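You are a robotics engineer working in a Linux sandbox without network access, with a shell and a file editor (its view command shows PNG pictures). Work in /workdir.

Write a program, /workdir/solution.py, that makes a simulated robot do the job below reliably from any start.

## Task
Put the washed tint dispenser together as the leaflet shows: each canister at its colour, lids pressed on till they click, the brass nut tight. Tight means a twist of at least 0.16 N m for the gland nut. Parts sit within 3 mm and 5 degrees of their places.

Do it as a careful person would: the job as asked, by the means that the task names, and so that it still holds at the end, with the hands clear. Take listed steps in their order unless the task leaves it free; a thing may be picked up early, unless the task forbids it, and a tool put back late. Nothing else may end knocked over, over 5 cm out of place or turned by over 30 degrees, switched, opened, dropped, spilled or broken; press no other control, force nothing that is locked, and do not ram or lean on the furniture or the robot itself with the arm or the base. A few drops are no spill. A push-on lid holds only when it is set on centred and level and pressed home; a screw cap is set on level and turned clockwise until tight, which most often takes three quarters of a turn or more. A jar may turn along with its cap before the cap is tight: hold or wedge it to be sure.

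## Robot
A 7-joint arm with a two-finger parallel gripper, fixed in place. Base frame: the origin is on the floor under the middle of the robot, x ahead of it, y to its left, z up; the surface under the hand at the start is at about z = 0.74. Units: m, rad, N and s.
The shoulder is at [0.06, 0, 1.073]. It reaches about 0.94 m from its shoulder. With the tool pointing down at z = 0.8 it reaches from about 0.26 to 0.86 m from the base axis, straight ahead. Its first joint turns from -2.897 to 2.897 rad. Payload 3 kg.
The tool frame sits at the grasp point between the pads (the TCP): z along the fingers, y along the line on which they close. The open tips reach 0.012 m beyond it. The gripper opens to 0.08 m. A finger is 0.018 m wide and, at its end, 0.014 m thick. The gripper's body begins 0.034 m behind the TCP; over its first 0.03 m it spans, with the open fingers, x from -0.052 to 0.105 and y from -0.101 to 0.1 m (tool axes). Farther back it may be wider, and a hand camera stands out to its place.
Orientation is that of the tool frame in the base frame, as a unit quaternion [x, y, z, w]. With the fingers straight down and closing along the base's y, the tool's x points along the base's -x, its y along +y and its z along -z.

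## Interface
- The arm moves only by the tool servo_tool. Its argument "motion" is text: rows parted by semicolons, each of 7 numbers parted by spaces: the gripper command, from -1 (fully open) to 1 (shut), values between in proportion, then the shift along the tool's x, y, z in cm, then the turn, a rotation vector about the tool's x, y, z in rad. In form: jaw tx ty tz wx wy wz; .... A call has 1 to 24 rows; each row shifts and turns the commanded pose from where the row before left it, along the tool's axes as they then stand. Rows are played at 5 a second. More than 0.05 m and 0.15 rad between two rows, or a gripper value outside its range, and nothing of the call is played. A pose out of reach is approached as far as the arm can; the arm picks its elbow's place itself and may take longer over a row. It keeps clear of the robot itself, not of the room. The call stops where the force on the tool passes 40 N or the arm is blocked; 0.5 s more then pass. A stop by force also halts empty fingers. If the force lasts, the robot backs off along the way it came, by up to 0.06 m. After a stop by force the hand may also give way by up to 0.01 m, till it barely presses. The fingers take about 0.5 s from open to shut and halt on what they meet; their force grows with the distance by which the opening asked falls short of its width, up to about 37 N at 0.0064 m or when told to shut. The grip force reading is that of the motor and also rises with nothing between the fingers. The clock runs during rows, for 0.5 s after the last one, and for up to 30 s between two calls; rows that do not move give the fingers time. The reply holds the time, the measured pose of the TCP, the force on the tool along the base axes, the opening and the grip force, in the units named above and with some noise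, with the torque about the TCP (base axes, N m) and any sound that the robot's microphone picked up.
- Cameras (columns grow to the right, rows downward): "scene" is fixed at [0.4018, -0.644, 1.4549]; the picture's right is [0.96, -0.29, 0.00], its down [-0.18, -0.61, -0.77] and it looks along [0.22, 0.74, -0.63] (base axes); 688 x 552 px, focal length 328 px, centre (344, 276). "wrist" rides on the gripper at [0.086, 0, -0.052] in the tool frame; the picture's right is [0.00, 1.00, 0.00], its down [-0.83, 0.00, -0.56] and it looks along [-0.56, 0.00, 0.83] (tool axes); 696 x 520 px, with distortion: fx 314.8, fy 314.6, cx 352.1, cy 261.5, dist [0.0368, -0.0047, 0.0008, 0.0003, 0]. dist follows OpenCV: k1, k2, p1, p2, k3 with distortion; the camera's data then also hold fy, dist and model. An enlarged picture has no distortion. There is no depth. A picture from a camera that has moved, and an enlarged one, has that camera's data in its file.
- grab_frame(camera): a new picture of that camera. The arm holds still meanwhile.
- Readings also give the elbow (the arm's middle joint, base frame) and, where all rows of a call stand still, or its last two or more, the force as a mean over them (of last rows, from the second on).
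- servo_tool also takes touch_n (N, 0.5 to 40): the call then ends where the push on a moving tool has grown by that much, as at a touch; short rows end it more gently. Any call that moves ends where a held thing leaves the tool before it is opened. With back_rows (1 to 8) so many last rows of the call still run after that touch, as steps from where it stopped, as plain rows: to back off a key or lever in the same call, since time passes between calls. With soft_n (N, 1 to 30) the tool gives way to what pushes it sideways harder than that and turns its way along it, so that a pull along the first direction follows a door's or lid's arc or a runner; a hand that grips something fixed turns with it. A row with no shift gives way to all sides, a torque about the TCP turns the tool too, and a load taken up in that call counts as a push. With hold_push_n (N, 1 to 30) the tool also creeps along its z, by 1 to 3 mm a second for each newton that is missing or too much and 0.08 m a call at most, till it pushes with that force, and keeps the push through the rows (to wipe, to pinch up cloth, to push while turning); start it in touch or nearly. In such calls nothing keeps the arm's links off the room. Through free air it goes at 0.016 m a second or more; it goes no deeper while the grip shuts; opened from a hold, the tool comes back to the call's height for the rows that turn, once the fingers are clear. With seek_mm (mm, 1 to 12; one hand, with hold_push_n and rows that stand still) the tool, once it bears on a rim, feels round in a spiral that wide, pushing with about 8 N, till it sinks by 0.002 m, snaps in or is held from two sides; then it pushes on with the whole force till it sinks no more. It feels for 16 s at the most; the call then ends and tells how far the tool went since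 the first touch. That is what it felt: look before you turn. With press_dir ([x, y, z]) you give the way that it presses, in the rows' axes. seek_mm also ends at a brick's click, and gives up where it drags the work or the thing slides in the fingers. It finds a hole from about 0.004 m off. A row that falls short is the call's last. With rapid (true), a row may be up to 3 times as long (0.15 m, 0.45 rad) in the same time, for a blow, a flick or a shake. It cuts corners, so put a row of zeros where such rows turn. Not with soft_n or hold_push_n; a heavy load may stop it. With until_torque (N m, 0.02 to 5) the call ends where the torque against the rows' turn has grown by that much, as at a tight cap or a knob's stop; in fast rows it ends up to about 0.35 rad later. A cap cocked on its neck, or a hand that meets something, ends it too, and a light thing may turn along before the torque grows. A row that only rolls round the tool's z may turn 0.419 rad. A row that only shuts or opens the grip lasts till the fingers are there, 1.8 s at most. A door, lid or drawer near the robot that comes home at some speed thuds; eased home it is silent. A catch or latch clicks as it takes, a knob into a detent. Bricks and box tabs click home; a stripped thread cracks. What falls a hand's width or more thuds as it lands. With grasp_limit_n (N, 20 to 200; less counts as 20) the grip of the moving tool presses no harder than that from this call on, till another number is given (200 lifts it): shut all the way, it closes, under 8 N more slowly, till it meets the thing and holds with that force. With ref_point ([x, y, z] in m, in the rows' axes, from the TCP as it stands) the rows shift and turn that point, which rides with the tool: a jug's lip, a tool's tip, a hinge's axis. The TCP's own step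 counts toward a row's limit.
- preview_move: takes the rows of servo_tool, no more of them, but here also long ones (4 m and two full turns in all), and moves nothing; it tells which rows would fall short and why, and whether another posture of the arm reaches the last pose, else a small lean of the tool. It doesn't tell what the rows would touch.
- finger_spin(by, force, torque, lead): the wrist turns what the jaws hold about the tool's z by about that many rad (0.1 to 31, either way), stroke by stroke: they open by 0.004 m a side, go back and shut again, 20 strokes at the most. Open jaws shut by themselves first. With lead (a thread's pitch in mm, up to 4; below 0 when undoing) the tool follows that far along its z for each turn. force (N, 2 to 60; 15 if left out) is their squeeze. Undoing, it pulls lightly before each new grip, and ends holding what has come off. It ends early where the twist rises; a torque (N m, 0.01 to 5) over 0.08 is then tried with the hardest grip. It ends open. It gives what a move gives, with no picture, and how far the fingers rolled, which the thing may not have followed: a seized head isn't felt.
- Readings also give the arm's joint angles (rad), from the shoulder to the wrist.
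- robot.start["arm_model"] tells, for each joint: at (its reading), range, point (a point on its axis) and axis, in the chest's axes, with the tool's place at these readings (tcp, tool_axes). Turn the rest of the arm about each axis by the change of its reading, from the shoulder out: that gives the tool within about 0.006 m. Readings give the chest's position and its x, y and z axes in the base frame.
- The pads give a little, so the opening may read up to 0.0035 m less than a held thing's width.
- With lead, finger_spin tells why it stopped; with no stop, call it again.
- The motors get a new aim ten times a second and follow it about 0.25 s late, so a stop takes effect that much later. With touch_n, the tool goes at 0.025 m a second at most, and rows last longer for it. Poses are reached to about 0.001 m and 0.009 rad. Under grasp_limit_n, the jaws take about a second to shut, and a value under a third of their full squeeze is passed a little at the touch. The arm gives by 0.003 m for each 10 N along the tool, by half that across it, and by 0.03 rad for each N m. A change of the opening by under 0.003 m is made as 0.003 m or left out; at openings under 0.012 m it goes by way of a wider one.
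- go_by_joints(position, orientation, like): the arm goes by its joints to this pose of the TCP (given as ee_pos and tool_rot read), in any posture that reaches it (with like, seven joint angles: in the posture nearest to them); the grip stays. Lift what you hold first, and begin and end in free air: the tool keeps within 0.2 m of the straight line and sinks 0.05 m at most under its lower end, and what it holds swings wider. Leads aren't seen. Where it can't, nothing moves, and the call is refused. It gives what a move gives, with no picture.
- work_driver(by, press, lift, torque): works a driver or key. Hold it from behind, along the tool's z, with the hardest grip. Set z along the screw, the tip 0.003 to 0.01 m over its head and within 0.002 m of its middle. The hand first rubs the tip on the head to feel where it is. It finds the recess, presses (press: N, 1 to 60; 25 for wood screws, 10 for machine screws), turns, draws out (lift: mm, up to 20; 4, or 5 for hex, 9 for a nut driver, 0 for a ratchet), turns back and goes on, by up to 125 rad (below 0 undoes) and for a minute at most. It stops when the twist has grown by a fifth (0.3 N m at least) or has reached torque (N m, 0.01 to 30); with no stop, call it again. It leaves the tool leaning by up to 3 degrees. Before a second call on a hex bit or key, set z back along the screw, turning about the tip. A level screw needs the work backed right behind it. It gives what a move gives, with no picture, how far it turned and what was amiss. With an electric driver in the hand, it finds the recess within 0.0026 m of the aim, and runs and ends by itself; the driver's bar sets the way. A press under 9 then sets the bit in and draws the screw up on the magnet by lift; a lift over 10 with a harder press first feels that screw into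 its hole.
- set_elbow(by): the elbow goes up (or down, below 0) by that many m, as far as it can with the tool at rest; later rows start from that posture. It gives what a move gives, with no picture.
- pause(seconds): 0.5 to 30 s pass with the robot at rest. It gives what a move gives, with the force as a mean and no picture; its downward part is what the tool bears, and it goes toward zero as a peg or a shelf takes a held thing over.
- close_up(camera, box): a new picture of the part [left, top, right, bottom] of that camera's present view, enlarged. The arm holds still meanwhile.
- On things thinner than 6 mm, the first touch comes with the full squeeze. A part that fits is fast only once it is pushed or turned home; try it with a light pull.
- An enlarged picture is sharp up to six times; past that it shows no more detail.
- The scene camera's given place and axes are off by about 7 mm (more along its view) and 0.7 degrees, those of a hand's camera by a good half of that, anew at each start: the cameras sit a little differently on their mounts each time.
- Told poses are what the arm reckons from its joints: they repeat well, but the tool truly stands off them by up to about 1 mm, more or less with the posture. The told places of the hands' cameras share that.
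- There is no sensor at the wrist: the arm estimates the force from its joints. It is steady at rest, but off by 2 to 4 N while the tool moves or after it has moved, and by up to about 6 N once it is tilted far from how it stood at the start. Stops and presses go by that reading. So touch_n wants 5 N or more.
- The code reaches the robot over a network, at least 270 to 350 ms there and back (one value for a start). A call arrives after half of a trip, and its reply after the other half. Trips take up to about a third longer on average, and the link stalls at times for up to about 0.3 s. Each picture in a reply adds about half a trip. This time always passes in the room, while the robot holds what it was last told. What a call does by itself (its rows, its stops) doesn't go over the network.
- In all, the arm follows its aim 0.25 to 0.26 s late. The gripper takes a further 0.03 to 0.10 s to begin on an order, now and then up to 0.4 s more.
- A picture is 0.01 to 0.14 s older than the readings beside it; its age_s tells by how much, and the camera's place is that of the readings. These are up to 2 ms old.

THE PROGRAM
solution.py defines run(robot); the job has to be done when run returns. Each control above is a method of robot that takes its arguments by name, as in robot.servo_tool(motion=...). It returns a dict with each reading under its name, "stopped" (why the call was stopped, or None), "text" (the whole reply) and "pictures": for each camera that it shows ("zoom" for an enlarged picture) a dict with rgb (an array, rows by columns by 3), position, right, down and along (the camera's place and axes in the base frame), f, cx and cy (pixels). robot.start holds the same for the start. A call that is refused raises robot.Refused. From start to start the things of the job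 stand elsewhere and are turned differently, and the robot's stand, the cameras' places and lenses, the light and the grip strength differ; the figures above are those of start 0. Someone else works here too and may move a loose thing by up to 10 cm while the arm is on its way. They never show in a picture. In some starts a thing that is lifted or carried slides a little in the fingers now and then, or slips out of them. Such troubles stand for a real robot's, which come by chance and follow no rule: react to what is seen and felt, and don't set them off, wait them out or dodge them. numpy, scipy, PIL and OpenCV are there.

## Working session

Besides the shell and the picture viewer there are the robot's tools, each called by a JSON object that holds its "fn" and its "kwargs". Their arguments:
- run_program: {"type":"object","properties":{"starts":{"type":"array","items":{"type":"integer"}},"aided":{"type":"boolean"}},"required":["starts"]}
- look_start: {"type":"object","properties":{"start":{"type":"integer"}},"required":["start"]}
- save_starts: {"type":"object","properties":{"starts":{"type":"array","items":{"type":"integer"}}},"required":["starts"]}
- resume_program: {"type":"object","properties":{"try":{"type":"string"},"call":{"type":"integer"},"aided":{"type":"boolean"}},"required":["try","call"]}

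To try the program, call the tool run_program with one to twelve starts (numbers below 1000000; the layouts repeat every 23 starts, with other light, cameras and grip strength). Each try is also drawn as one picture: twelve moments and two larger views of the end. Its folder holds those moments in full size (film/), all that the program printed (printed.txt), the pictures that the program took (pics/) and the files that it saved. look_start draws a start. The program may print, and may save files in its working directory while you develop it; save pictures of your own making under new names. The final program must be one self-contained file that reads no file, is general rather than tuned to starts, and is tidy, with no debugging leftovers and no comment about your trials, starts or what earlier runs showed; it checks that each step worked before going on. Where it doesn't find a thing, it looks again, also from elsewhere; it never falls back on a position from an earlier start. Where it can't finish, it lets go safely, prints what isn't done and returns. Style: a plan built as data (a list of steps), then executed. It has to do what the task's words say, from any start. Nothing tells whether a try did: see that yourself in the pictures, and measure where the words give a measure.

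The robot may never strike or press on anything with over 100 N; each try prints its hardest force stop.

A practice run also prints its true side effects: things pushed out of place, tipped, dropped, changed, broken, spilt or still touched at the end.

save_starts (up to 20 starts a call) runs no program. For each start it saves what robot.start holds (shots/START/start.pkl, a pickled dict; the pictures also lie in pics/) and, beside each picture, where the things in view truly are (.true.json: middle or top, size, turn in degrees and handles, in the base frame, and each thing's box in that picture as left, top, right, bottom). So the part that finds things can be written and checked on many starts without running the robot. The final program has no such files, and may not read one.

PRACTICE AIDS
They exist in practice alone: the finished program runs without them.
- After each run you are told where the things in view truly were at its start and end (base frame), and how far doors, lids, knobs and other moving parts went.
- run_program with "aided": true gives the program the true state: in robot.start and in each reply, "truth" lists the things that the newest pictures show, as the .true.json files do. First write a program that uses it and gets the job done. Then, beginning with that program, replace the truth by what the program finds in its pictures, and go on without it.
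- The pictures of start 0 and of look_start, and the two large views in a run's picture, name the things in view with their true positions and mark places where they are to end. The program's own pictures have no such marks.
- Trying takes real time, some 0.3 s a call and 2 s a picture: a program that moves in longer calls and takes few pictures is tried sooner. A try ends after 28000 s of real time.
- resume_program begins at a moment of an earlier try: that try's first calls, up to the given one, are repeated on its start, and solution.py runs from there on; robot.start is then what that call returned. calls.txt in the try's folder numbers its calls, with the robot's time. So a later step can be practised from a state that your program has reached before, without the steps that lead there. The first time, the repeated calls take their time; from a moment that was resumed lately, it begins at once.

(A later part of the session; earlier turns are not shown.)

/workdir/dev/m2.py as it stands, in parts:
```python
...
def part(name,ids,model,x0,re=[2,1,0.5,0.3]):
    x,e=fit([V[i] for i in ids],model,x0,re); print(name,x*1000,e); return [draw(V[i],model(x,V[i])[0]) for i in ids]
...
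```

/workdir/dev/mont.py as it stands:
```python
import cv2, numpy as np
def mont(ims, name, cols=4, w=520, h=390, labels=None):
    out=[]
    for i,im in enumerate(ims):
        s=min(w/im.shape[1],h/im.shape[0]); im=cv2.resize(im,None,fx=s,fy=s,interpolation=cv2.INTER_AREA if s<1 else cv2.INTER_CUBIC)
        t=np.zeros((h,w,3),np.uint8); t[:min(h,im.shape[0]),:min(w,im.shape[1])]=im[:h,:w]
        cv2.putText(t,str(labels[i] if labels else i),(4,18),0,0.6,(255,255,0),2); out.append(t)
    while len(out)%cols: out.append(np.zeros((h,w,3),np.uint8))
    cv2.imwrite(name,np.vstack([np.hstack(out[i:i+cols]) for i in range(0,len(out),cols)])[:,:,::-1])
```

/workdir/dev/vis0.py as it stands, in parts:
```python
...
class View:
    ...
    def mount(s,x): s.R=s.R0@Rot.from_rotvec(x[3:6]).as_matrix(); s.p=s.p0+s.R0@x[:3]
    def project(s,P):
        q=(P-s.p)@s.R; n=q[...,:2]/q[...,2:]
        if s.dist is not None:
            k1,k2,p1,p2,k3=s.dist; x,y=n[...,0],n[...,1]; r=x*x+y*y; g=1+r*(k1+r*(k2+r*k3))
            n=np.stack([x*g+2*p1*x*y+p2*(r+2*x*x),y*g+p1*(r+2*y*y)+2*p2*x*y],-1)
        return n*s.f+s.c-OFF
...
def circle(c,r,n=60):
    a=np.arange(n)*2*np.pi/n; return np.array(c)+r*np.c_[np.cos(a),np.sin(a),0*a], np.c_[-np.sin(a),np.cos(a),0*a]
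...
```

View /workdir/pics/w0.png

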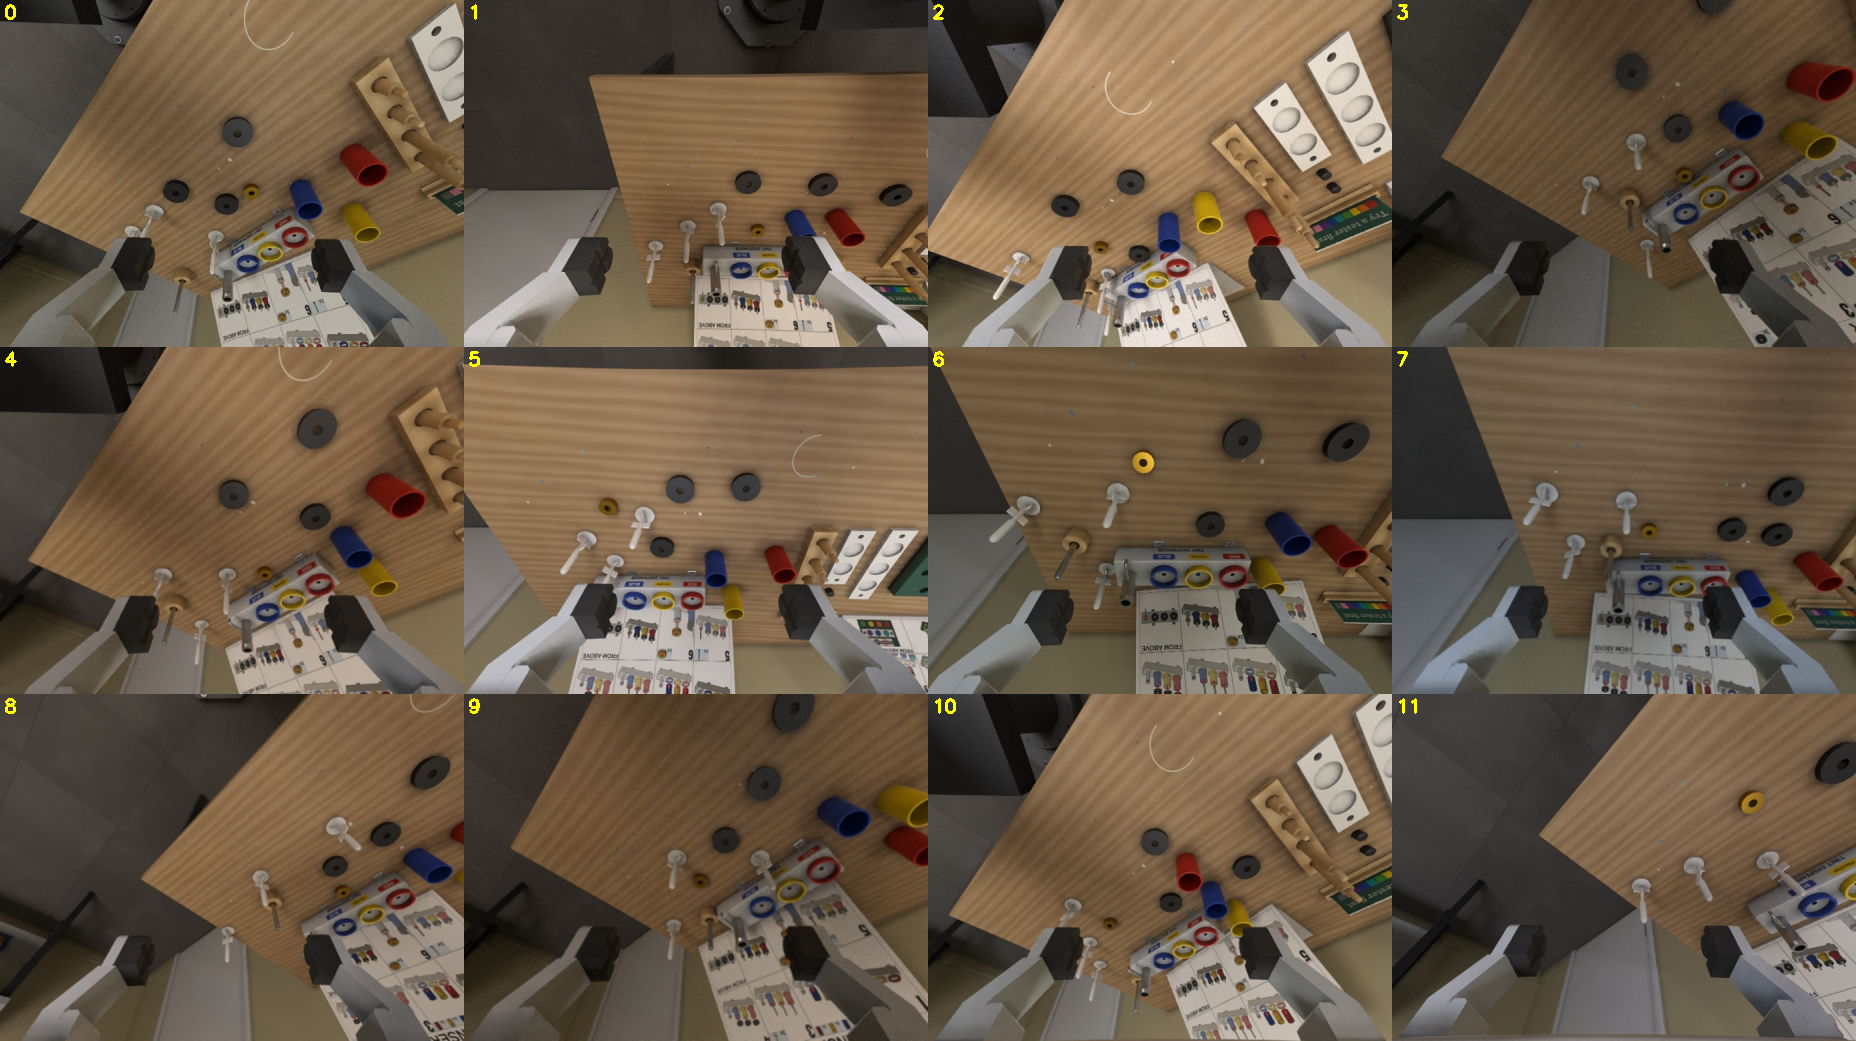

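View /workdir/pics/w1.png

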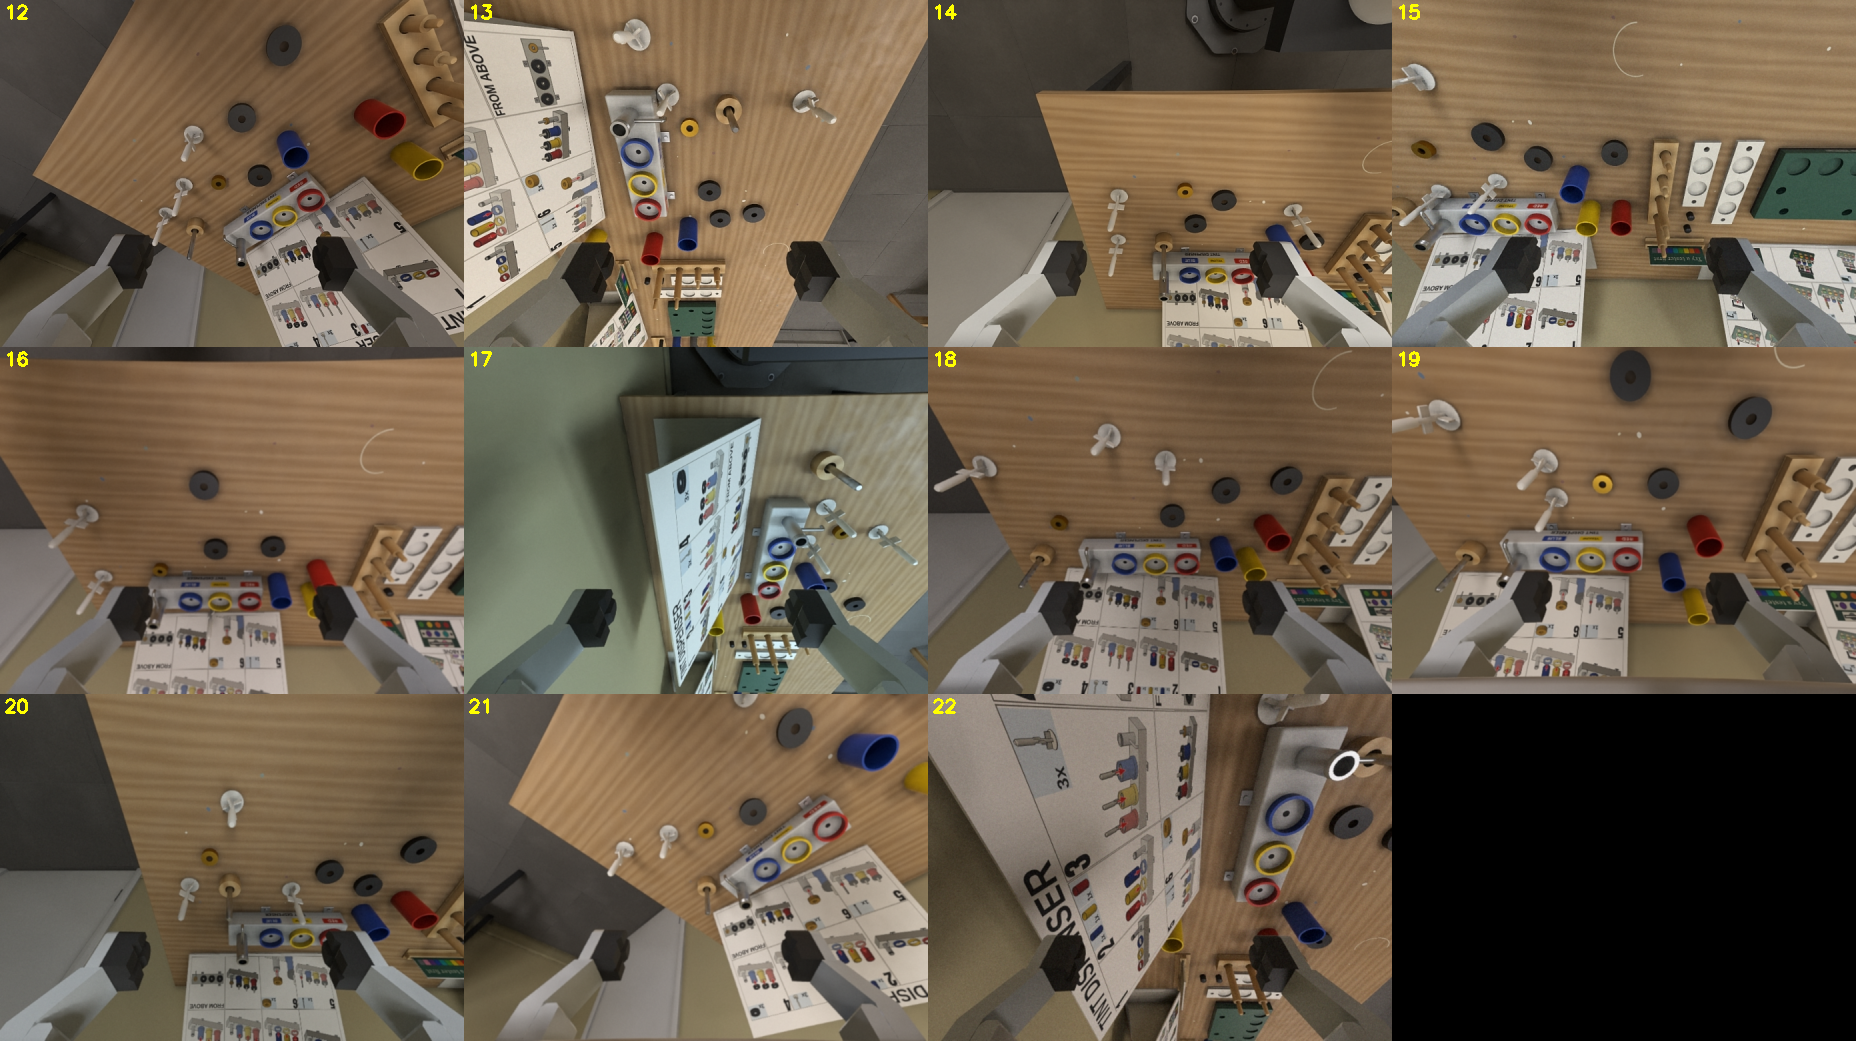

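```bash
mkdir -p /workdir/src && cd /workdir && cat > dev/t1.py <<'EOF'
import numpy as np, cv2, pickle, sys, time
sys.path.insert(0,'dev')
from vis0 import View
from mont import mont
CELL=0.0015
def flat(v,img,lo,n,z):
    g=np.stack(np.meshgrid(lo[0]+CELL*np.arange(n[0]),lo[1]+CELL*np.arange(n[1]),[z],indexing='ij'),-1)[:,:,0]
    uv=v.project(g).astype(np.float32); ok=((g-v.p)@v.R[:,2]>0.05)&(uv>1).all(-1)&(uv<np.array(img.shape[1::-1])-2).all(-1)
    return cv2.remap(img,uv[...,0],uv[...,1],cv2.INTER_LINEAR,borderMode=cv2.BORDER_REPLICATE),ok
def field(img):
    gy,gx=cv2.Scharr(img,-1,1,0)/32,cv2.Scharr(img,-1,0,1)/32
    return ((gx+1j*gy)**2).sum(2)/((gx**2+gy**2).sum(2)+0.15**2)
def ring(r,w=0.7):
    k=int(r/CELL)+3; x,y=np.mgrid[-k:k+1,-k:k+1]; K=np.exp(-0.5*((np.hypot(x,y)-r/CELL)/w)**2)
    return (K/K.sum()).astype(np.float32),np.exp(2j*np.arctan2(y,x))
def round_(F,r):
    K,E=ring(r); return cv2.filter2D(F.real.copy(),-1,K*E.real)+cv2.filter2D(F.imag.copy(),-1,K*E.imag)
HUES={'red':(2,-1,-1),'yellow':(1.2,0.8,-2),'blue':(-1.5,-0.4,1.9)}
ims=[]
for s in range(23):
    t=time.time()
    st=pickle.load(open(f'shots/{s}/start.pkl','rb')); v=View(st['pictures']['wrist'])
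    lo=np.array([0.1,-0.7]); n=(560,1060)
    im,ok=flat(v,v.img,lo,n,0.799); F=field(im)*ok
    e=round_(F,0.030)+round_(F,0.0256)
    L=np.log(im); d=cv2.filter2D(L,-1,ring(0.028)[0])-cv2.filter2D(L,-1,ring(0.008,3)[0])
    M={}
    for c,h in HUES.items():
        h=np.array(h)/np.linalg.norm(h); M[c]=cv2.dilate(np.clip(e,0,2)*np.clip(d@h/0.2,0,1),np.ones((3,3))).astype(np.float32)
    best=(0,)
    for a in np.radians(np.arange(0,360,2)):
        dx,dy=np.round(0.075/CELL*np.array([np.cos(a),np.sin(a)])).astype(int)
        S=M['yellow']+np.roll(M['red'],(-dx,-dy),(0,1))+np.roll(M['blue'],(dx,dy),(0,1))
        i=np.unravel_index(S.argmax(),S.shape)
        if S[i]>best[0]: best=(S[i],a,lo+CELL*np.array(i))
    sc,a,p=best; u=np.array([np.cos(a),np.sin(a)]); b=p-0.15*u; r=p+0.075*u
    print(s,round(sc,2),p,round(np.degrees(a)),'barrel d %.3f red d %.3f'%(np.hypot(b[0]-0.06,b[1]),np.hypot(r[0]-0.06,r[1])), 'r %.3f %.3f'%(np.hypot(*b),np.hypot(*r)),round(time.time()-t,1))
    o=v.rgb.copy()
    for k in (1,0,-1): cv2.circle(o,tuple(np.int32(v.project(np.r_[p+k*0.075*u,0.799]))),5,(0,255,0),-1)
    cv2.circle(o,tuple(np.int32(v.project(np.r_[b,0.855]))),5,(255,0,255),-1); ims.append(o)
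mont(ims,'pics/d0.png',6,320,240)
EOF
python dev/t1.py; python - <<'EOF'
import pickle
st=pickle.load(open('/workdir/shots/0/start.pkl','rb')); print(st['arm_model']); print(st['text'])
EOF
```

```text
0 5.21 [0.6205 0.527 ] 134 barrel d 0.786 red d 0.772 r 0.837 0.813 0.5
1 3.27 [ 0.7015 -0.115 ] 90 barrel d 0.694 red d 0.643 r 0.750 0.703 0.4
2 4.78 [0.58   0.4985] 134 barrel d 0.736 red d 0.724 r 0.788 0.764 0.4
3 5.3 [0.6565 0.494 ] 134 barrel d 0.800 red d 0.772 r 0.853 0.816 0.4
4 5.17 [0.553  0.5345] 134 barrel d 0.734 red d 0.735 r 0.784 0.773 0.4
5 5.33 [ 0.805  -0.1615] 88 barrel d 0.803 red d 0.753 r 0.858 0.812 0.4
6 5.35 [ 0.7105 -0.1195] 90 barrel d 0.704 red d 0.652 r 0.760 0.712 0.4
7 4.23 [ 0.7105 -0.115 ] 90 barrel d 0.702 red d 0.652 r 0.758 0.712 0.4
8 5.19 [0.721 0.413] 134 barrel d 0.824 red d 0.767 r 0.880 0.816 0.4
9 5.3 [0.646  0.4955] 134 barrel d 0.792 red d 0.766 r 0.844 0.809 0.4
10 5.15 [0.5425 0.5285] 134 barrel d 0.722 red d 0.724 r 0.771 0.761 0.4
11 2.31 [0.619  0.4565] 132 barrel d 0.744 red d 0.722 r 0.798 0.765 0.4
12 5.36 [0.652 0.422] 132 barrel d 0.759 red d 0.722 r 0.814 0.768 0.4
13 5.58 [ 0.5845 -0.0175] 0 barrel d 0.375 red d 0.600 r 0.435 0.660 0.4
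14 4.95 [ 0.709 -0.157] 88 barrel d 0.713 red d 0.657 r 0.768 0.716 0.4
15 5.37 [ 0.7105 -0.1645] 90 barrel d 0.723 red d 0.657 r 0.777 0.716 0.4
16 5.11 [0.8125 0.1865] 90 barrel d 0.753 red d 0.797 r 0.813 0.854 0.4
17 5.3 [ 0.5815 -0.016 ] 0 barrel d 0.372 red d 0.597 r 0.432 0.657 0.4
18 5.31 [ 0.7105 -0.112 ] 90 barrel d 0.701 red d 0.652 r 0.757 0.711 0.4
19 5.26 [ 0.7   -0.106] 90 barrel d 0.689 red d 0.641 r 0.745 0.701 0.4
20 3.72 [ 0.7015 -0.166 ] 94 barrel d 0.724 red d 0.643 r 0.779 0.702 0.4
21 5.48 [0.5905 0.494 ] 136 barrel d 0.748 red d 0.725 r 0.800 0.766 0.4
22 5.54 [ 0.586 -0.013] 0 barrel d 0.376 red d 0.601 r 0.436 0.661 0.4
{'at': [1.1486, -0.18623, 0.00489, 2.2965, 0.00052, 1.03079, 1.15331], 'range': [[-2.86234, 2.86234], [-1.72788, 1.72788], [-2.86234, 2.86234], [0.10472, 3.03687], [-2.86234, 2.86234], [-0.57596, 3.12414], [-3.64774, 2.07694]], 'point': [[0.06, 0.0, 0.0], [0.06, 0.0, 0.0], [0.036, -0.0533, 0.3105], [0.0689, 0.0208, 0.3258], [0.2197, 0.3606, 0.1993], [0.2197, 0.3606, 0.1993], [0.2555, 0.4411, 0.0923]], 'axis': [[0.0, 0.0, 1.0], [-0.9122, 0.4097, 0.0], [-0.0758, -0.1688, 0.9827], [-0.9142, 0.4054, -0.0009], [0.3482, 0.7841, -0.5138], [-0.914, 0.4056, -0.0004], [0.0006, 0.0002, -1.0]], 'slides': [False, False, False, False, False, False, False], 'tcp': [0.2555, 0.4411, -0.0077], 'tool_axes': [[-1.0, 0.0002, -0.0006], [0.0002, 1.0, 0.0002], [0.0006, 0.0002, -1.0]]}
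time: 0.0
ee_pos: [0.2555, 0.441, 1.0654]
tool_rot: [0.0, 1.0, 0.0, 0.0]
force: [0.0, 0.0, 0.0]
ft_torque: [0.0, 0.0, 0.0]
gripper_width: 0.0801
gripper_force: 0.0
joint angles: [1.148, -0.187, 0.005, 2.297, 0.0, 1.031, 1.154]
elbow: [0.069, 0.0208, 1.399]
chest position: [0.0001, -0.0001, 1.0727]
chest axes: [[1.0, 0.0, 0.0], [0.0, 1.0, 0.0], [0.0, 0.0, 1.0]]
```

View /workdir/pics/d0.png

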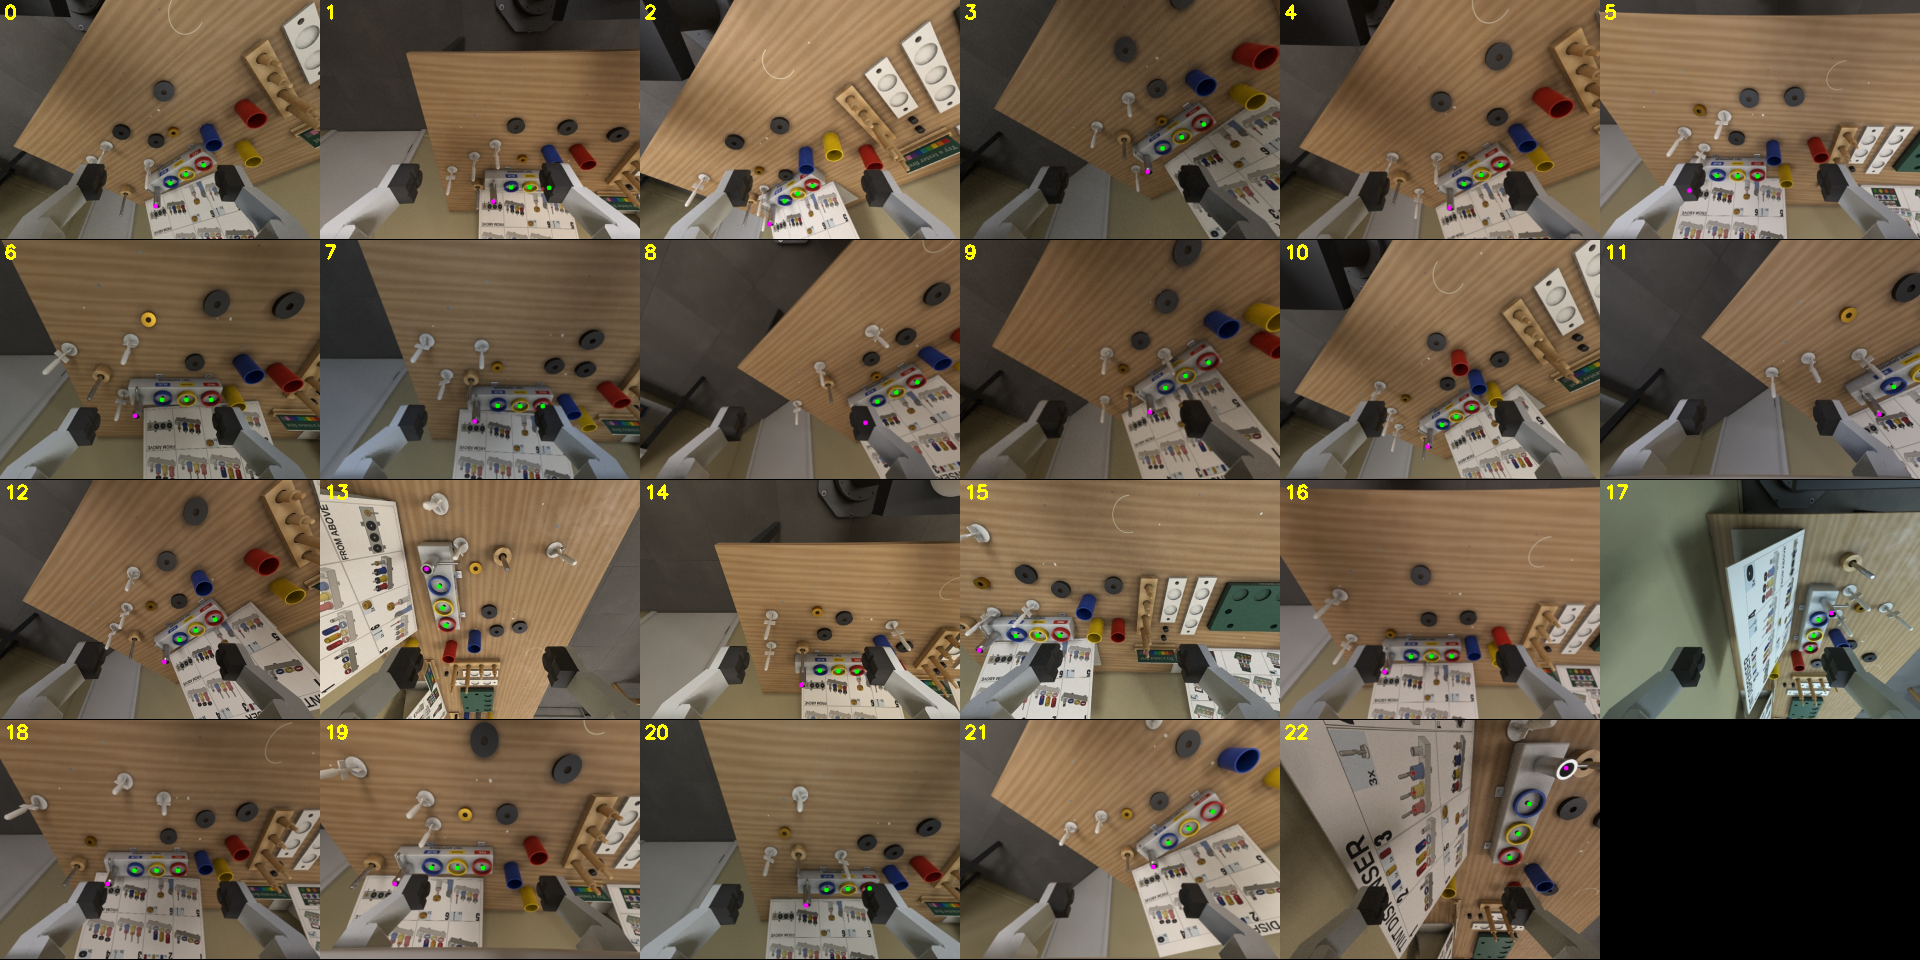

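```bash
cd /workdir && ls runs/007_start1 runs/007_start1/pics | head -40; cat runs/007_start1/pics/$(ls runs/007_start1/pics | grep json | sed -n 5p); echo; cat shots/3/pics/000_wrist.true.json | head -c 1500; df -h /workdir | tail -1; du -sh runs
```

```text
runs/007_start1:
calls.txt
film
film.png
log.pkl
pics
printed.txt
solution.py

runs/007_start1/pics:
000_scene.json
000_scene.png
000_wrist.json
000_wrist.png
006_wrist.json
006_wrist.png
007_zoom.json
007_zoom.png
009_wrist.json
009_wrist.png
012_wrist.json
012_wrist.png
014_wrist.json
014_wrist.png
015_zoom.json
015_zoom.png
019_wrist.json
019_wrist.png
020_zoom.json
020_zoom.png
025_wrist.json
025_wrist.png
026_zoom.json
026_zoom.png
027_scene.json
027_scene.png
033_wrist.json
033_wrist.png
034_zoom.json
034_zoom.png
{"position": [0.4692, -0.0612, 0.8554], "right": [-0.0, 1.0, -0.0018], "down": [0.8258, 0.0011, 0.5639], "along": [0.5639, -0.0015, -0.8258], "f": 314.8, "cx": 352.1, "cy": 261.5, "fy": 314.6, "dist": [0.0368, -0.0047, 0.0008, 0.0003, 0], "model": "radial", "age_s": 0.037}
{"time_s": 0.0, "things": [{"name": "red tint canister", "centre": [0.414, 0.617, 0.777], "size": [0.05, 0.05, 0.075], "yaw": -34.0, "tilt": 0, "foot_top_z": [0.74, 0.815], "box": [591, 90, 696, 154]}, {"name": "stirring paddle", "centre": [0.884, 0.361, 0.794], "size": [0.042, 0.042, 0.108], "yaw": 88.0, "tilt": 0, "foot_top_z": [0.74, 0.848], "box": [372, 359, 393, 417]}, {"name": "yellow tint canister", "centre": [0.521, 0.652, 0.777], "size": [0.05, 0.05, 0.075], "yaw": -44.0, "tilt": 0, "foot_top_z": [0.74, 0.815], "box": [583, 181, 669, 240]}, {"name": "stirring paddle", "centre": [0.649, 0.211, 0.794], "size": [0.042, 0.042, 0.108], "yaw": -116.0, "tilt": 0, "foot_top_z": [0.74, 0.848], "box": [284, 264, 311, 322]}, {"name":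 "blue tint canister", "centre": [0.478, 0.51, 0.777], "size": [0.05, 0.05, 0.075], "yaw": -20.0, "tilt": 0, "foot_top_z": [0.74, 0.815], "box": [488, 150, 559, 211]}, {"name": "stirring paddle", "centre": [0.54, 0.321, 0.794], "size": [0.042, 0.042, 0.108], "yaw": -82.0, "tilt": 0, "foot_top_z": [0.74, 0.848], "box": [352, 200, 381, 254]}, {"name": "pump plunger", "centre": [0.69, 0.307, 0.801], "size": [0.018, 0.018, 0.112], "yaw": -32.0, "tilt": 0, "foot_top_z": [0.745, 0.857], "box": [351, 299, 362, 346]}, {"name": "canister lid", "centre": [0.292, 0.433, 0.746], "size": [0.057, 0.057, 0.013], "yaw": -133.0, "tilt": 0, "foot_top_z": [0.74, 0.753], "box": [456, -2, 511, 21]}, {"name": "canister lid", "centre": [0.401, 0.309, 0.746], "size": [0.05/dev/vda        252G  1.8G   80G   3% /
323M	runs
```

```bash
cd /workdir && cat dev/e4.py | head -80; cat runs/007_start1/printed.txt | head -70
```

```text
def run(robot):
    a = Arm2(robot)
    blue=np.array([0.7147,-0.1883]); barrel=np.array([0.7144,-0.2634])
    def pick(xy,z,yaw,w,name):
        a.go([*a.cp[:2],1.03]); a.go([*xy,1.03],down(yaw)); a.grip(w)
        a.go([*xy,z+0.07]); shot(a,name+'_pre',[*xy,z-0.02],0.11)
        say('down',a.go([*xy,z],step=0.02)); shot(a,name+'_at'); say('grip',a.grip(0)); shot(a,name+'_gripped')
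        say('lift',a.go([*xy,1.03])); shot(a,name+'_held',[*xy,1.0],0.09)
    def hover(xy,z,yaw,name):
        a.go([*xy,1.03],down(yaw)); say('hover',a.go([*xy,z],step=0.02)); shot(a,name+'_hover',[*xy,z-0.03],0.09)
    def release(w,name):
        say('open',a.grip(w)); a.go(a.cp+[0,0,0.08],step=0.02); shot(a,name+'_done',a.cp-[0,0,0.09],0.1); truth(a,name)
    pick([0.5556,-0.0619],0.803,0,0.075,'blue')
    hover(blue,0.803+0.059+0.004,0,'blue')
    say('seek',a.push(10,seek_mm=3)); release(0.06,'blue')
    pick([0.5272,-0.2572],0.832,0,0.05,'paddle')
    hover(blue,0.832+0.12+0.004,0,'paddle')
    say('seek',a.push(8,seek_mm=3)); shot(a,'paddle_in'); release(0.04,'paddle')
    pick([0.4425,-0.1948],0.756,0,0.08,'lid')
    hover(blue,0.756+0.157+0.004,0.8,'lid')
    say('lower',a.go([*blue,0.756+0.12+0.004],step=0.01,touch_n=6)); shot(a,'lid_low',[*blue,0.87],0.07)
    say('seek',a.push(15,seek_mm=3)); shot(a,'lid_in',[*blue,0.87],0.07); release(0.07,'lid')
    pick([0.7568,-0.3256],0.842,0,0.04,'plunger')
    hover(barrel,0.842+0.11+0.004,0,'plunger')
    say('seek',a.push(10,seek_mm=3)); shot(a,'plunger_in'); release(0.04,'plunger')
    dump()
down 9.9 [0.5562, -0.0615, 0.8031] F [0.4, 1.3, -0.8] T [-0.24, 0.05, -0.03] w 0.0749 0.1 None {}
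grip 11.9 [0.5559, -0.0616, 0.8031] F [0.5, 1.0, -0.8] T [-0.24, 0.11, 0.02] w 0.0498 35.7 None {'mean force': [0.47, 1.06, -0.87]}
lift 14.5 [0.5554, -0.0622, 1.0302] F [0.2, 1.7, -1.8] T [-0.21, 0.07, -0.12] w 0.0498 36.1 None {}
hover 20.4 [0.715, -0.189, 0.8662] F [-1.1, 2.5, -2.7] T [-0.33, 0.03, 0.05] w 0.0498 36.2 None {}
seek 39.9 [0.7132, -0.1878, 0.8485] F [3.9, -2.2, 5.8] T [-0.47, 0.1, -0.04] w 0.0498 35.6 None {'mean force': [0.89, 0.6, 5.58], 'the tool went since the first touch': [-0.0017, 0.0014, 0.0]}
open 41.6 [0.7133, -0.1877, 0.8484] F [1.0, 1.8, -1.0] T [-0.24, 0.21, -0.14] w 0.0597 0.0 None {'mean force': [1.09, 1.75, -1.01]}
    {'name': 'blue tint canister', 'centre': [0.715, -0.187, 0.822], 'size': [0.05, 0.05, 0.075], 'yaw': 73.0, 'tilt': 0, 'foot_top_z': [0.785, 0.86]}
down 54.2 [0.5264, -0.2558, 0.829] F [-0.5, 0.4, -1.2] T [-0.08, 0.12, 0.13] w 0.0498 0.1 None {}
grip 56.4 [0.5262, -0.2556, 0.8287] F [-0.5, 1.0, -0.9] T [-0.15, 0.0, 0.18] w 0.0122 36.3 None {'mean force': [-0.45, 1.01, -0.9]}
lift 58.8 [0.528, -0.2573, 1.027] F [0.4, 1.1, -1.8] T [-0.06, 0.16, -0.08] w 0.0122 35.9 None {}
hover 63.5 [0.7142, -0.1869, 0.9512] F [1.6, 1.5, -1.3] T [-0.16, 0.23, 0.12] w 0.0122 35.8 None {}
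seek 86.2 [0.7168, -0.1853, 0.8781] F [-2.5, 1.6, 5.4] T [-0.28, 0.43, 0.03] w 0.0122 36.1 None {'mean force': [0.22, -0.49, 4.99], 'the tool went since the first touch': [0.0026, 0.0005, -0.0003]}
open 88.6 [0.717, -0.1856, 0.8781] F [0.5, 2.1, -2.2] T [-0.22, 0.04, 0.02] w 0.0403 0.1 None {'mean force': [0.27, 2.24, -2.14]}
    {'name': 'stirring paddle', 'centre': [0.588, -0.335, 0.794], 'size': [0.042, 0.042, 0.108], 'yaw': -113.0, 'tilt': 0, 'foot_top_z': [0.74, 0.848]}
    {'name': 'stirring paddle', 'centre': [0.716, -0.186, 0.844], 'size': [0.042, 0.042, 0.108], 'yaw': 59.0, 'tilt': 0, 'foot_top_z': [0.79, 0.898]}
    {'name': 'stirring paddle', 'centre': [0.67, -0.43, 0.794], 'size': [0.042, 0.042, 0.108], 'yaw': -175.0, 'tilt': 0, 'foot_top_z': [0.74, 0.848]}
down 101.8 [0.4405, -0.1961, 0.7558] F [0.2, 1.6, -1.7] T [-0.09, 0.14, 0.03] w 0.0799 0.1 None {}
grip 103.8 [0.4404, -0.1961, 0.7561] F [0.0, 1.6, -1.6] T [-0.11, 0.12, 0.04] w 0.0561 35.3 None {'mean force': [0.09, 1.59, -1.64]}
lift 106.6 [0.4446, -0.1985, 1.0291] F [-0.2, 0.5, -1.5] T [-0.07, 0.04, -0.06] w 0.0561 36.1 None {}
hover 112.0 [0.7151, -0.1885, 0.9129] F [0.6, 1.0, -0.2] T [-0.16, 0.09, 0.04] w 0.0561 35.9 None {}
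lower 115.5 [0.7151, -0.1885, 0.8762] F [-0.4, 2.5, -1.2] T [-0.28, -0.03, 0.11] w 0.0561 36.1 None {}
seek 119.4 [0.7139, -0.1894, 0.8685] F [0.6, 1.9, 1.0] T [-0.2, 0.06, -0.09] w 0.0561 35.6 stopped in row 3: it sank and bears again, or is held from two sides; the commanded pose is now the measured one {'mean force': [-0.18, 1.38, 5.39], 'the tool went since the first touch': [-0.0013, -0.0009, -0.006], 'stopped in row 3': 'it sank and bears again, or is held from two sides; the commanded pose is now the measured one'}
open 121.9 [0.7142, -0.1896, 0.8673] F [0.6, 1.3, -0.8] T [-0.27, 0.1, -0.01] w 0.07 0.0 None {'mean force': [0.75, 1.58, -0.27]}
    {'name': 'canister lid', 'centre': [0.48, 0.145, 0.746], 'size': [0.057, 0.057, 0.013], 'yaw': -160.0, 'tilt': 0, 'foot_top_z': [0.74, 0.753]}
    {'name': 'canister lid', 'centre': [0.45, -0.027, 0.746], 'size': [0.057, 0.057, 0.013], 'yaw': 160.0, 'tilt': 0, 'foot_top_z': [0.74, 0.753]}
    {'name': 'canister lid', 'centre': [0.715, -0.188, 0.859], 'size': [0.057, 0.057, 0.013], 'yaw': -109.0, 'tilt': 0, 'foot_top_z': [0.852, 0.865]}
down 134.6 [0.7578, -0.3245, 0.8389] F [0.3, 1.3, -0.8] T [-0.22, 0.02, 0.05] w 0.0399 0.0 None {}
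grip 136.6 [0.7575, -0.3249, 0.8389] F [-0.1, 0.8, -0.9] T [-0.17, 0.0, 0.06] w 0.0116 35.7 None {'mean force': [0.06, 0.84, -0.81]}
lift 138.9 [0.7576, -0.3281, 1.0264] F [-0.2, 2.2, -2.9] T [-0.24, 0.05, -0.01] w 0.0119 36.0 None {}
hover 143.0 [0.7147, -0.2654, 0.9537] F [-0.3, 1.3, -1.6] T [-0.06, 0.12, 0.05] w 0.0119 36.2 None {}
seek 156.6 [0.7118, -0.2636, 0.9048] F [0.9, 1.2, -0.8] T [-0.09, 0.22, 0.21] w 0.0119 35.8 stopped in row 3: it sank and bears again, or is held from two sides; the commanded pose is now the measured one {'mean force': [0.39, 1.58, 4.22], 'the tool went since the first touch': [-0.0037, 0.0007, -0.0033], 'stopped in row 3': 'it sank and bears again, or is held from two sides; the commanded pose is now the measured one'}
open 158.5 [0.7119, -0.2637, 0.9047] F [0.4, 1.5, -1.9] T [-0.07, 0.13, 0.14] w 0.0399 0.0 None {'mean force': [0.53, 1.45, -1.83]}
    {'name': 'pump plunger', 'centre': [0.714, -0.263, 0.868], 'size': [0.018, 0.018, 0.112], 'yaw': -66.0, 'tilt': 3, 'foot_top_z': [0.811, 0.924]}
    {'name': 'plunger holder', 'centre': [0.757, -0.324, 0.755], 'size': [0.048, 0.048, 0.03], 'yaw': -67.0, 'tilt': 0, 'foot_top_z': [0.74, 0.77]}
```

```bash
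cd /workdir && cat > src/a_base.py <<'EOF'
"""Assembles the tint dispenser: canisters, paddles, lids, plunger and gland nut.

All lengths are in metres and all places in the base frame, unless a name says otherwise.
"""
from dataclasses import dataclass, field, replace

import cv2
import numpy as np
from scipy.optimize import least_squares
from scipy.spatial.transform import Rotation

UP = np.array([0.0, 0.0, 1.0])
TABLE = 0.741
TRAVEL = 1.02


class Trouble(Exception):
    """A step did not come out as it should."""


def heading(angle):
    return np.array([np.cos(angle), np.sin(angle), 0.0])


def wrapped(angle):
    return (angle + np.pi) % (2 * np.pi) - np.pi


def at_height(point, z):
    return np.array([point[0], point[1], z])


def apart(a, b):
    """Horizontal distance."""
    return np.hypot(a[0] - b[0], a[1] - b[1])


# ---------------------------------------------------------------- the arm

SHOULDER = np.array([0.06, 0.0, 1.073])
YAW_RANGE = np.radians([-105, 195])
FULL_OPENING = 0.08


def attitude(yaw, tilt):
    """Tool axes for fingers that point down, leaning by tilt towards the heading yaw."""
    return Rotation.from_euler('ZY', [yaw, -tilt]).as_matrix() @ np.diag([-1.0, 1.0, -1.0])


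def azimuth(point):
    return np.arctan2(point[1], point[0] - SHOULDER[0])


def in_reach(point, yaw, tilt):
    """Whether the wrist centre lies inside the arm's span, and the last joint inside its range."""
    along = attitude(yaw, tilt)[:, 2]
    flange = point - 0.207 * along - SHOULDER
    axial = flange @ along
    span = np.hypot(axial, np.linalg.norm(flange - axial * along) - 0.088)
    return span < 0.712 and np.hypot(*flange[:2]) > 0.22 and YAW_RANGE[0] < yaw - azimuth(point) < YAW_RANGE[1]


def drawn_in(point, yaw, tilt):
    """The nearest place in reach, on the line from the shoulder's foot through the point."""
    way = heading(azimuth(point))
    for shift in sorted(np.arange(-0.5, 0.3, 0.004), key=abs):
        if in_reach(point + shift * way, yaw, tilt):
            return point + shift * way
    raise Trouble('a pose is out of reach')


class Arm:
    """Turns poses into rows, and keeps track of the commanded pose that the rows build on."""

    def __init__(self, robot):
        self.robot = robot
        self.opening = FULL_OPENING
        self.read(robot.start)
        self.aim_here()
        self.tilt = 0.0

    def read(self, reply):
        self.reply = reply
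        self.place = np.array(reply['ee_pos'])
        self.axes = Rotation.from_quat(reply['tool_rot']).as_matrix()
        self.width = reply['gripper_width']
        return reply

    def aim_here(self):
        self.aim, self.aim_axes = self.place.copy(), self.axes.copy()
        middle = azimuth(self.place) + YAW_RANGE.mean()
        self.yaw = middle + wrapped(np.arctan2(-self.axes[0, 1], self.axes[1, 1]) - middle)

    def play(self, rows, **guards):
        jaw = 1 - 2 * self.opening / FULL_OPENING
        for first in range(0, len(rows), 24):
            motion = '; '.join(' '.join(f'{v:.5f}' for v in (jaw, *row)) for row in rows[first:first + 24])
            self.read(self.robot.servo_tool(motion=motion, **guards))
            if self.reply['stopped']:
                break
        return self.reply

    def rows_to(self, point, yaw, tilt, step, turn=0.13):
        swing = abs(yaw - self.yaw) + abs(tilt - self.tilt)
        count = int(max(np.linalg.norm(point - self.aim) / step, swing / turn)) + 1
        rows, shift = [], (point - self.aim) / count
        for share in np.arange(1, count + 1) / count:
            axes = attitude(self.yaw + share * (yaw - self.yaw), self.tilt + share * (tilt - self.tilt))
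            rows.append([*(100 * shift @ self.aim_axes), *Rotation.from_matrix(self.aim_axes.T @ axes).as_rotvec()])
            self.aim_axes = axes
        self.aim, self.yaw, self.tilt = np.array(point), yaw, tilt
        return rows

    def move(self, point, yaw=None, tilt=None, step=0.045, **guards):
        """A straight move. Returns whether it ran to its end."""
        yaw, tilt = self.yaw if yaw is None else yaw, self.tilt if tilt is None else tilt
        if self.play(self.rows_to(point, yaw, tilt, step), **guards)['stopped']:
            self.aim_here()
            return False
        self.aim += 0.4 * (self.place - self.aim)
        lag = Rotation.from_matrix(self.aim_axes.T @ self.axes).as_rotvec()
        self.aim_axes = self.aim_axes @ Rotation.from_rotvec(0.4 * lag).as_matrix()
        return True

    def grip(self, opening):
        self.opening = opening
        self.play([[0] * 6] * 2)
        return self.width


# ---------------------------------------------------------------- pictures

CAMERA_PLACE = np.array([0.086, 0.0, -0.052])
CAMERA_AXES = np.array([[0.0, -0.827, -0.5622], [1.0, 0.0, 0.0], [0.0, -0.5622, 0.827]])
CELL = 0.0015


class View:
    """A picture of the hand's camera, with the tool's pose and the jaws' width at that time."""

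    def __init__(self, picture, width, mount):
        self.image = cv2.GaussianBlur(np.sqrt(picture['rgb'].astype(np.float32) + 8), (0, 0), 0.8)
        left, _, right = np.linalg.svd(np.c_[picture['right'], picture['down'], picture['along']])
        self.told_axes, self.told_eye = left @ right, np.array(picture['position'])
        self.focal = np.array([picture['f'], picture.get('fy', picture['f'])])
        self.centre = np.array([picture['cx'], picture['cy']]) - 0.5
        self.size = np.array(self.image.shape[1::-1])
        self.distortion = picture.get('dist', [0] * 5)
        self.tool_axes = self.told_axes @ CAMERA_AXES.T
        self.tool = self.told_eye - self.tool_axes @ CAMERA_PLACE
        self.width = width
        self.remount(mount)

    def remount(self, mount):
        """Sets how the camera sits off its told pose: a shift and a turn in its own axes."""
        self.eye = self.told_eye + self.told_axes @ mount[:3]
        self.axes = self.told_axes @ Rotation.from_rotvec(mount[3:]).as_matrix()

    def project(self, points):
        local = (points - self.eye) @ self.axes
        depth = np.maximum(local[..., 2], 1e-3)
        x, y = np.clip(local[..., 0] / depth, -2, 2), np.clip(local[..., 1] / depth, -2, 2)
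        k1, k2, p1, p2, k3 = self.distortion
        rr = x * x + y * y
        gain = 1 + rr * (k1 + rr * (k2 + rr * k3))
        bent = [x * gain + 2 * p1 * x * y + p2 * (rr + 2 * x * x), y * gain + p1 * (rr + 2 * y * y) + 2 * p2 * x * y]
        return np.stack(bent, -1) * self.focal + self.centre

    def sample(self, pixels):
        pixels = pixels.astype(np.float32)
        return cv2.remap(self.image, pixels[..., 0], pixels[..., 1], cv2.INTER_LINEAR, borderMode=cv2.BORDER_REPLICATE)

    def inside(self, pixels):
        return ((pixels > 2) & (pixels < self.size - 3)).all(-1)


def grid(corner, cells, z):
    x, y = np.meshgrid(corner[0] + CELL * np.arange(cells[0]), corner[1] + CELL * np.arange(cells[1]), indexing='ij')
    return np.stack([x, y, np.full_like(x, z)], -1)


def ring_kernel(radius, width=0.7):
    half = int(radius / CELL + 3 * width) + 1
    x, y = np.mgrid[-half:half + 1, -half:half + 1]
    weight = np.exp(-0.5 * ((np.hypot(x, y) - radius / CELL) / width) ** 2)
    return weight / weight.sum(), np.exp(2j * np.arctan2(y, x))


def roundness(view, points, radii):
    """For each point of a level grid, how well edges trace circles of these radii round it (1 at best)."""
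    pixels = view.project(points)
    flat = view.sample(pixels)
    slope = (cv2.Scharr(flat, -1, 0, 1) + 1j * cv2.Scharr(flat, -1, 1, 0)) / 32
    grain = (slope ** 2).sum(2) / ((abs(slope) ** 2).sum(2) + 0.15 ** 2) * view.inside(pixels)
    score = 0
    for radius in radii:
        weight, direction = ring_kernel(radius)
        score = score + sum(cv2.filter2D(part(grain).copy(), -1, weight * part(direction)) for part in (np.real, np.imag))
    return score / len(radii), flat


HUES = {'red': (0.82, -0.41, -0.41), 'yellow': (0.49, 0.32, -0.81), 'blue': (-0.61, -0.16, 0.77)}
RING_ALONG = {'red': 0.075, 'yellow': 0.0, 'blue': -0.075}


def spot_dispenser(view):
    """The best row of three coloured rings in a view: score (3 at best), middle ring's place, heading."""
    points = grid((0.1, -0.8), (600, 1060), 0.8)
    score, flat = roundness(view, points, (0.0256, 0.030))
    tone = np.log(flat)
    contrast = cv2.filter2D(tone, -1, ring_kernel(0.028)[0]) - cv2.filter2D(tone, -1, ring_kernel(0.008, 3)[0])
    rings = {colour: cv2.dilate(score.clip(0, 1) * (contrast @ hue / 0.2).clip(0, 1), np.ones((3, 3)))
             for colour, hue in HUES.items()}
    found = []
    for angle in np.radians(np.arange(0, 360, 2)):
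        total = sum(np.roll(rings[colour], np.rint(-along / CELL * heading(angle)[:2]).astype(int), (0, 1))
                    for colour, along in RING_ALONG.items())
        cell = np.unravel_index(total.argmax(), total.shape)
        found.append((total[cell], points[cell], angle))
    return max(found, key=lambda entry: entry[0])
EOF
cat > dev/s1.py <<'EOF'
def run(robot):
    arm=Arm(robot); mount=np.zeros(6)
    def look(): return View(robot.grab_frame(camera='wrist')['pictures']['wrist'],arm.width,mount)
    sc,o,ang=spot_dispenser(View(robot.start['pictures']['wrist'],arm.width,mount))
    yaw=azimuth(o); arm.move(drawn_in(at_height(o-0.1*heading(yaw),1.05),yaw,0),yaw,0)
    sc,o,ang=spot_dispenser(look()); print(sc,o,ang)
    u,w=heading(ang),heading(ang+np.pi/2)
    mid=o-0.04*u
    for turn,tilt,z in ((-1.2,0,0.96),(0,0.35,0.97),(0,-0.35,0.97),(1.2,0,0.96)):
        yaw=azimuth(mid)+turn; R=attitude(yaw,tilt); ax=R@CAMERA_AXES[:,2]
        eye=(R@CAMERA_PLACE); d=(z+eye[2]-0.8)/-ax[2]
        p=at_height(mid,0.8)-d*ax-eye
        ok=arm.move(drawn_in(p,yaw,tilt),yaw,tilt); look(); print(ok,np.round(arm.place-p,3),arm.reply['stopped'])
    for a,f in [(a,0.0) for a in np.linspace(0.34,-0.29,8)]+[(a,0.2) for a in (-0.25,-0.08,0.08,0.25)]:
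        t=at_height(o+a*u+f*w,1.07); az=azimuth(t); yaw=az+wrapped(ang-np.pi/2-az)/2
        p=t-0.12*heading(yaw)
        ok=arm.move(drawn_in(p,yaw,0),yaw,0); look(); print(ok,np.round(arm.place-p,3),np.round(arm.place-arm.aim,4),arm.reply['stopped'])
EOF
cat src/a_base.py dev/s1.py > solution.py
```

```text
(no output)
```

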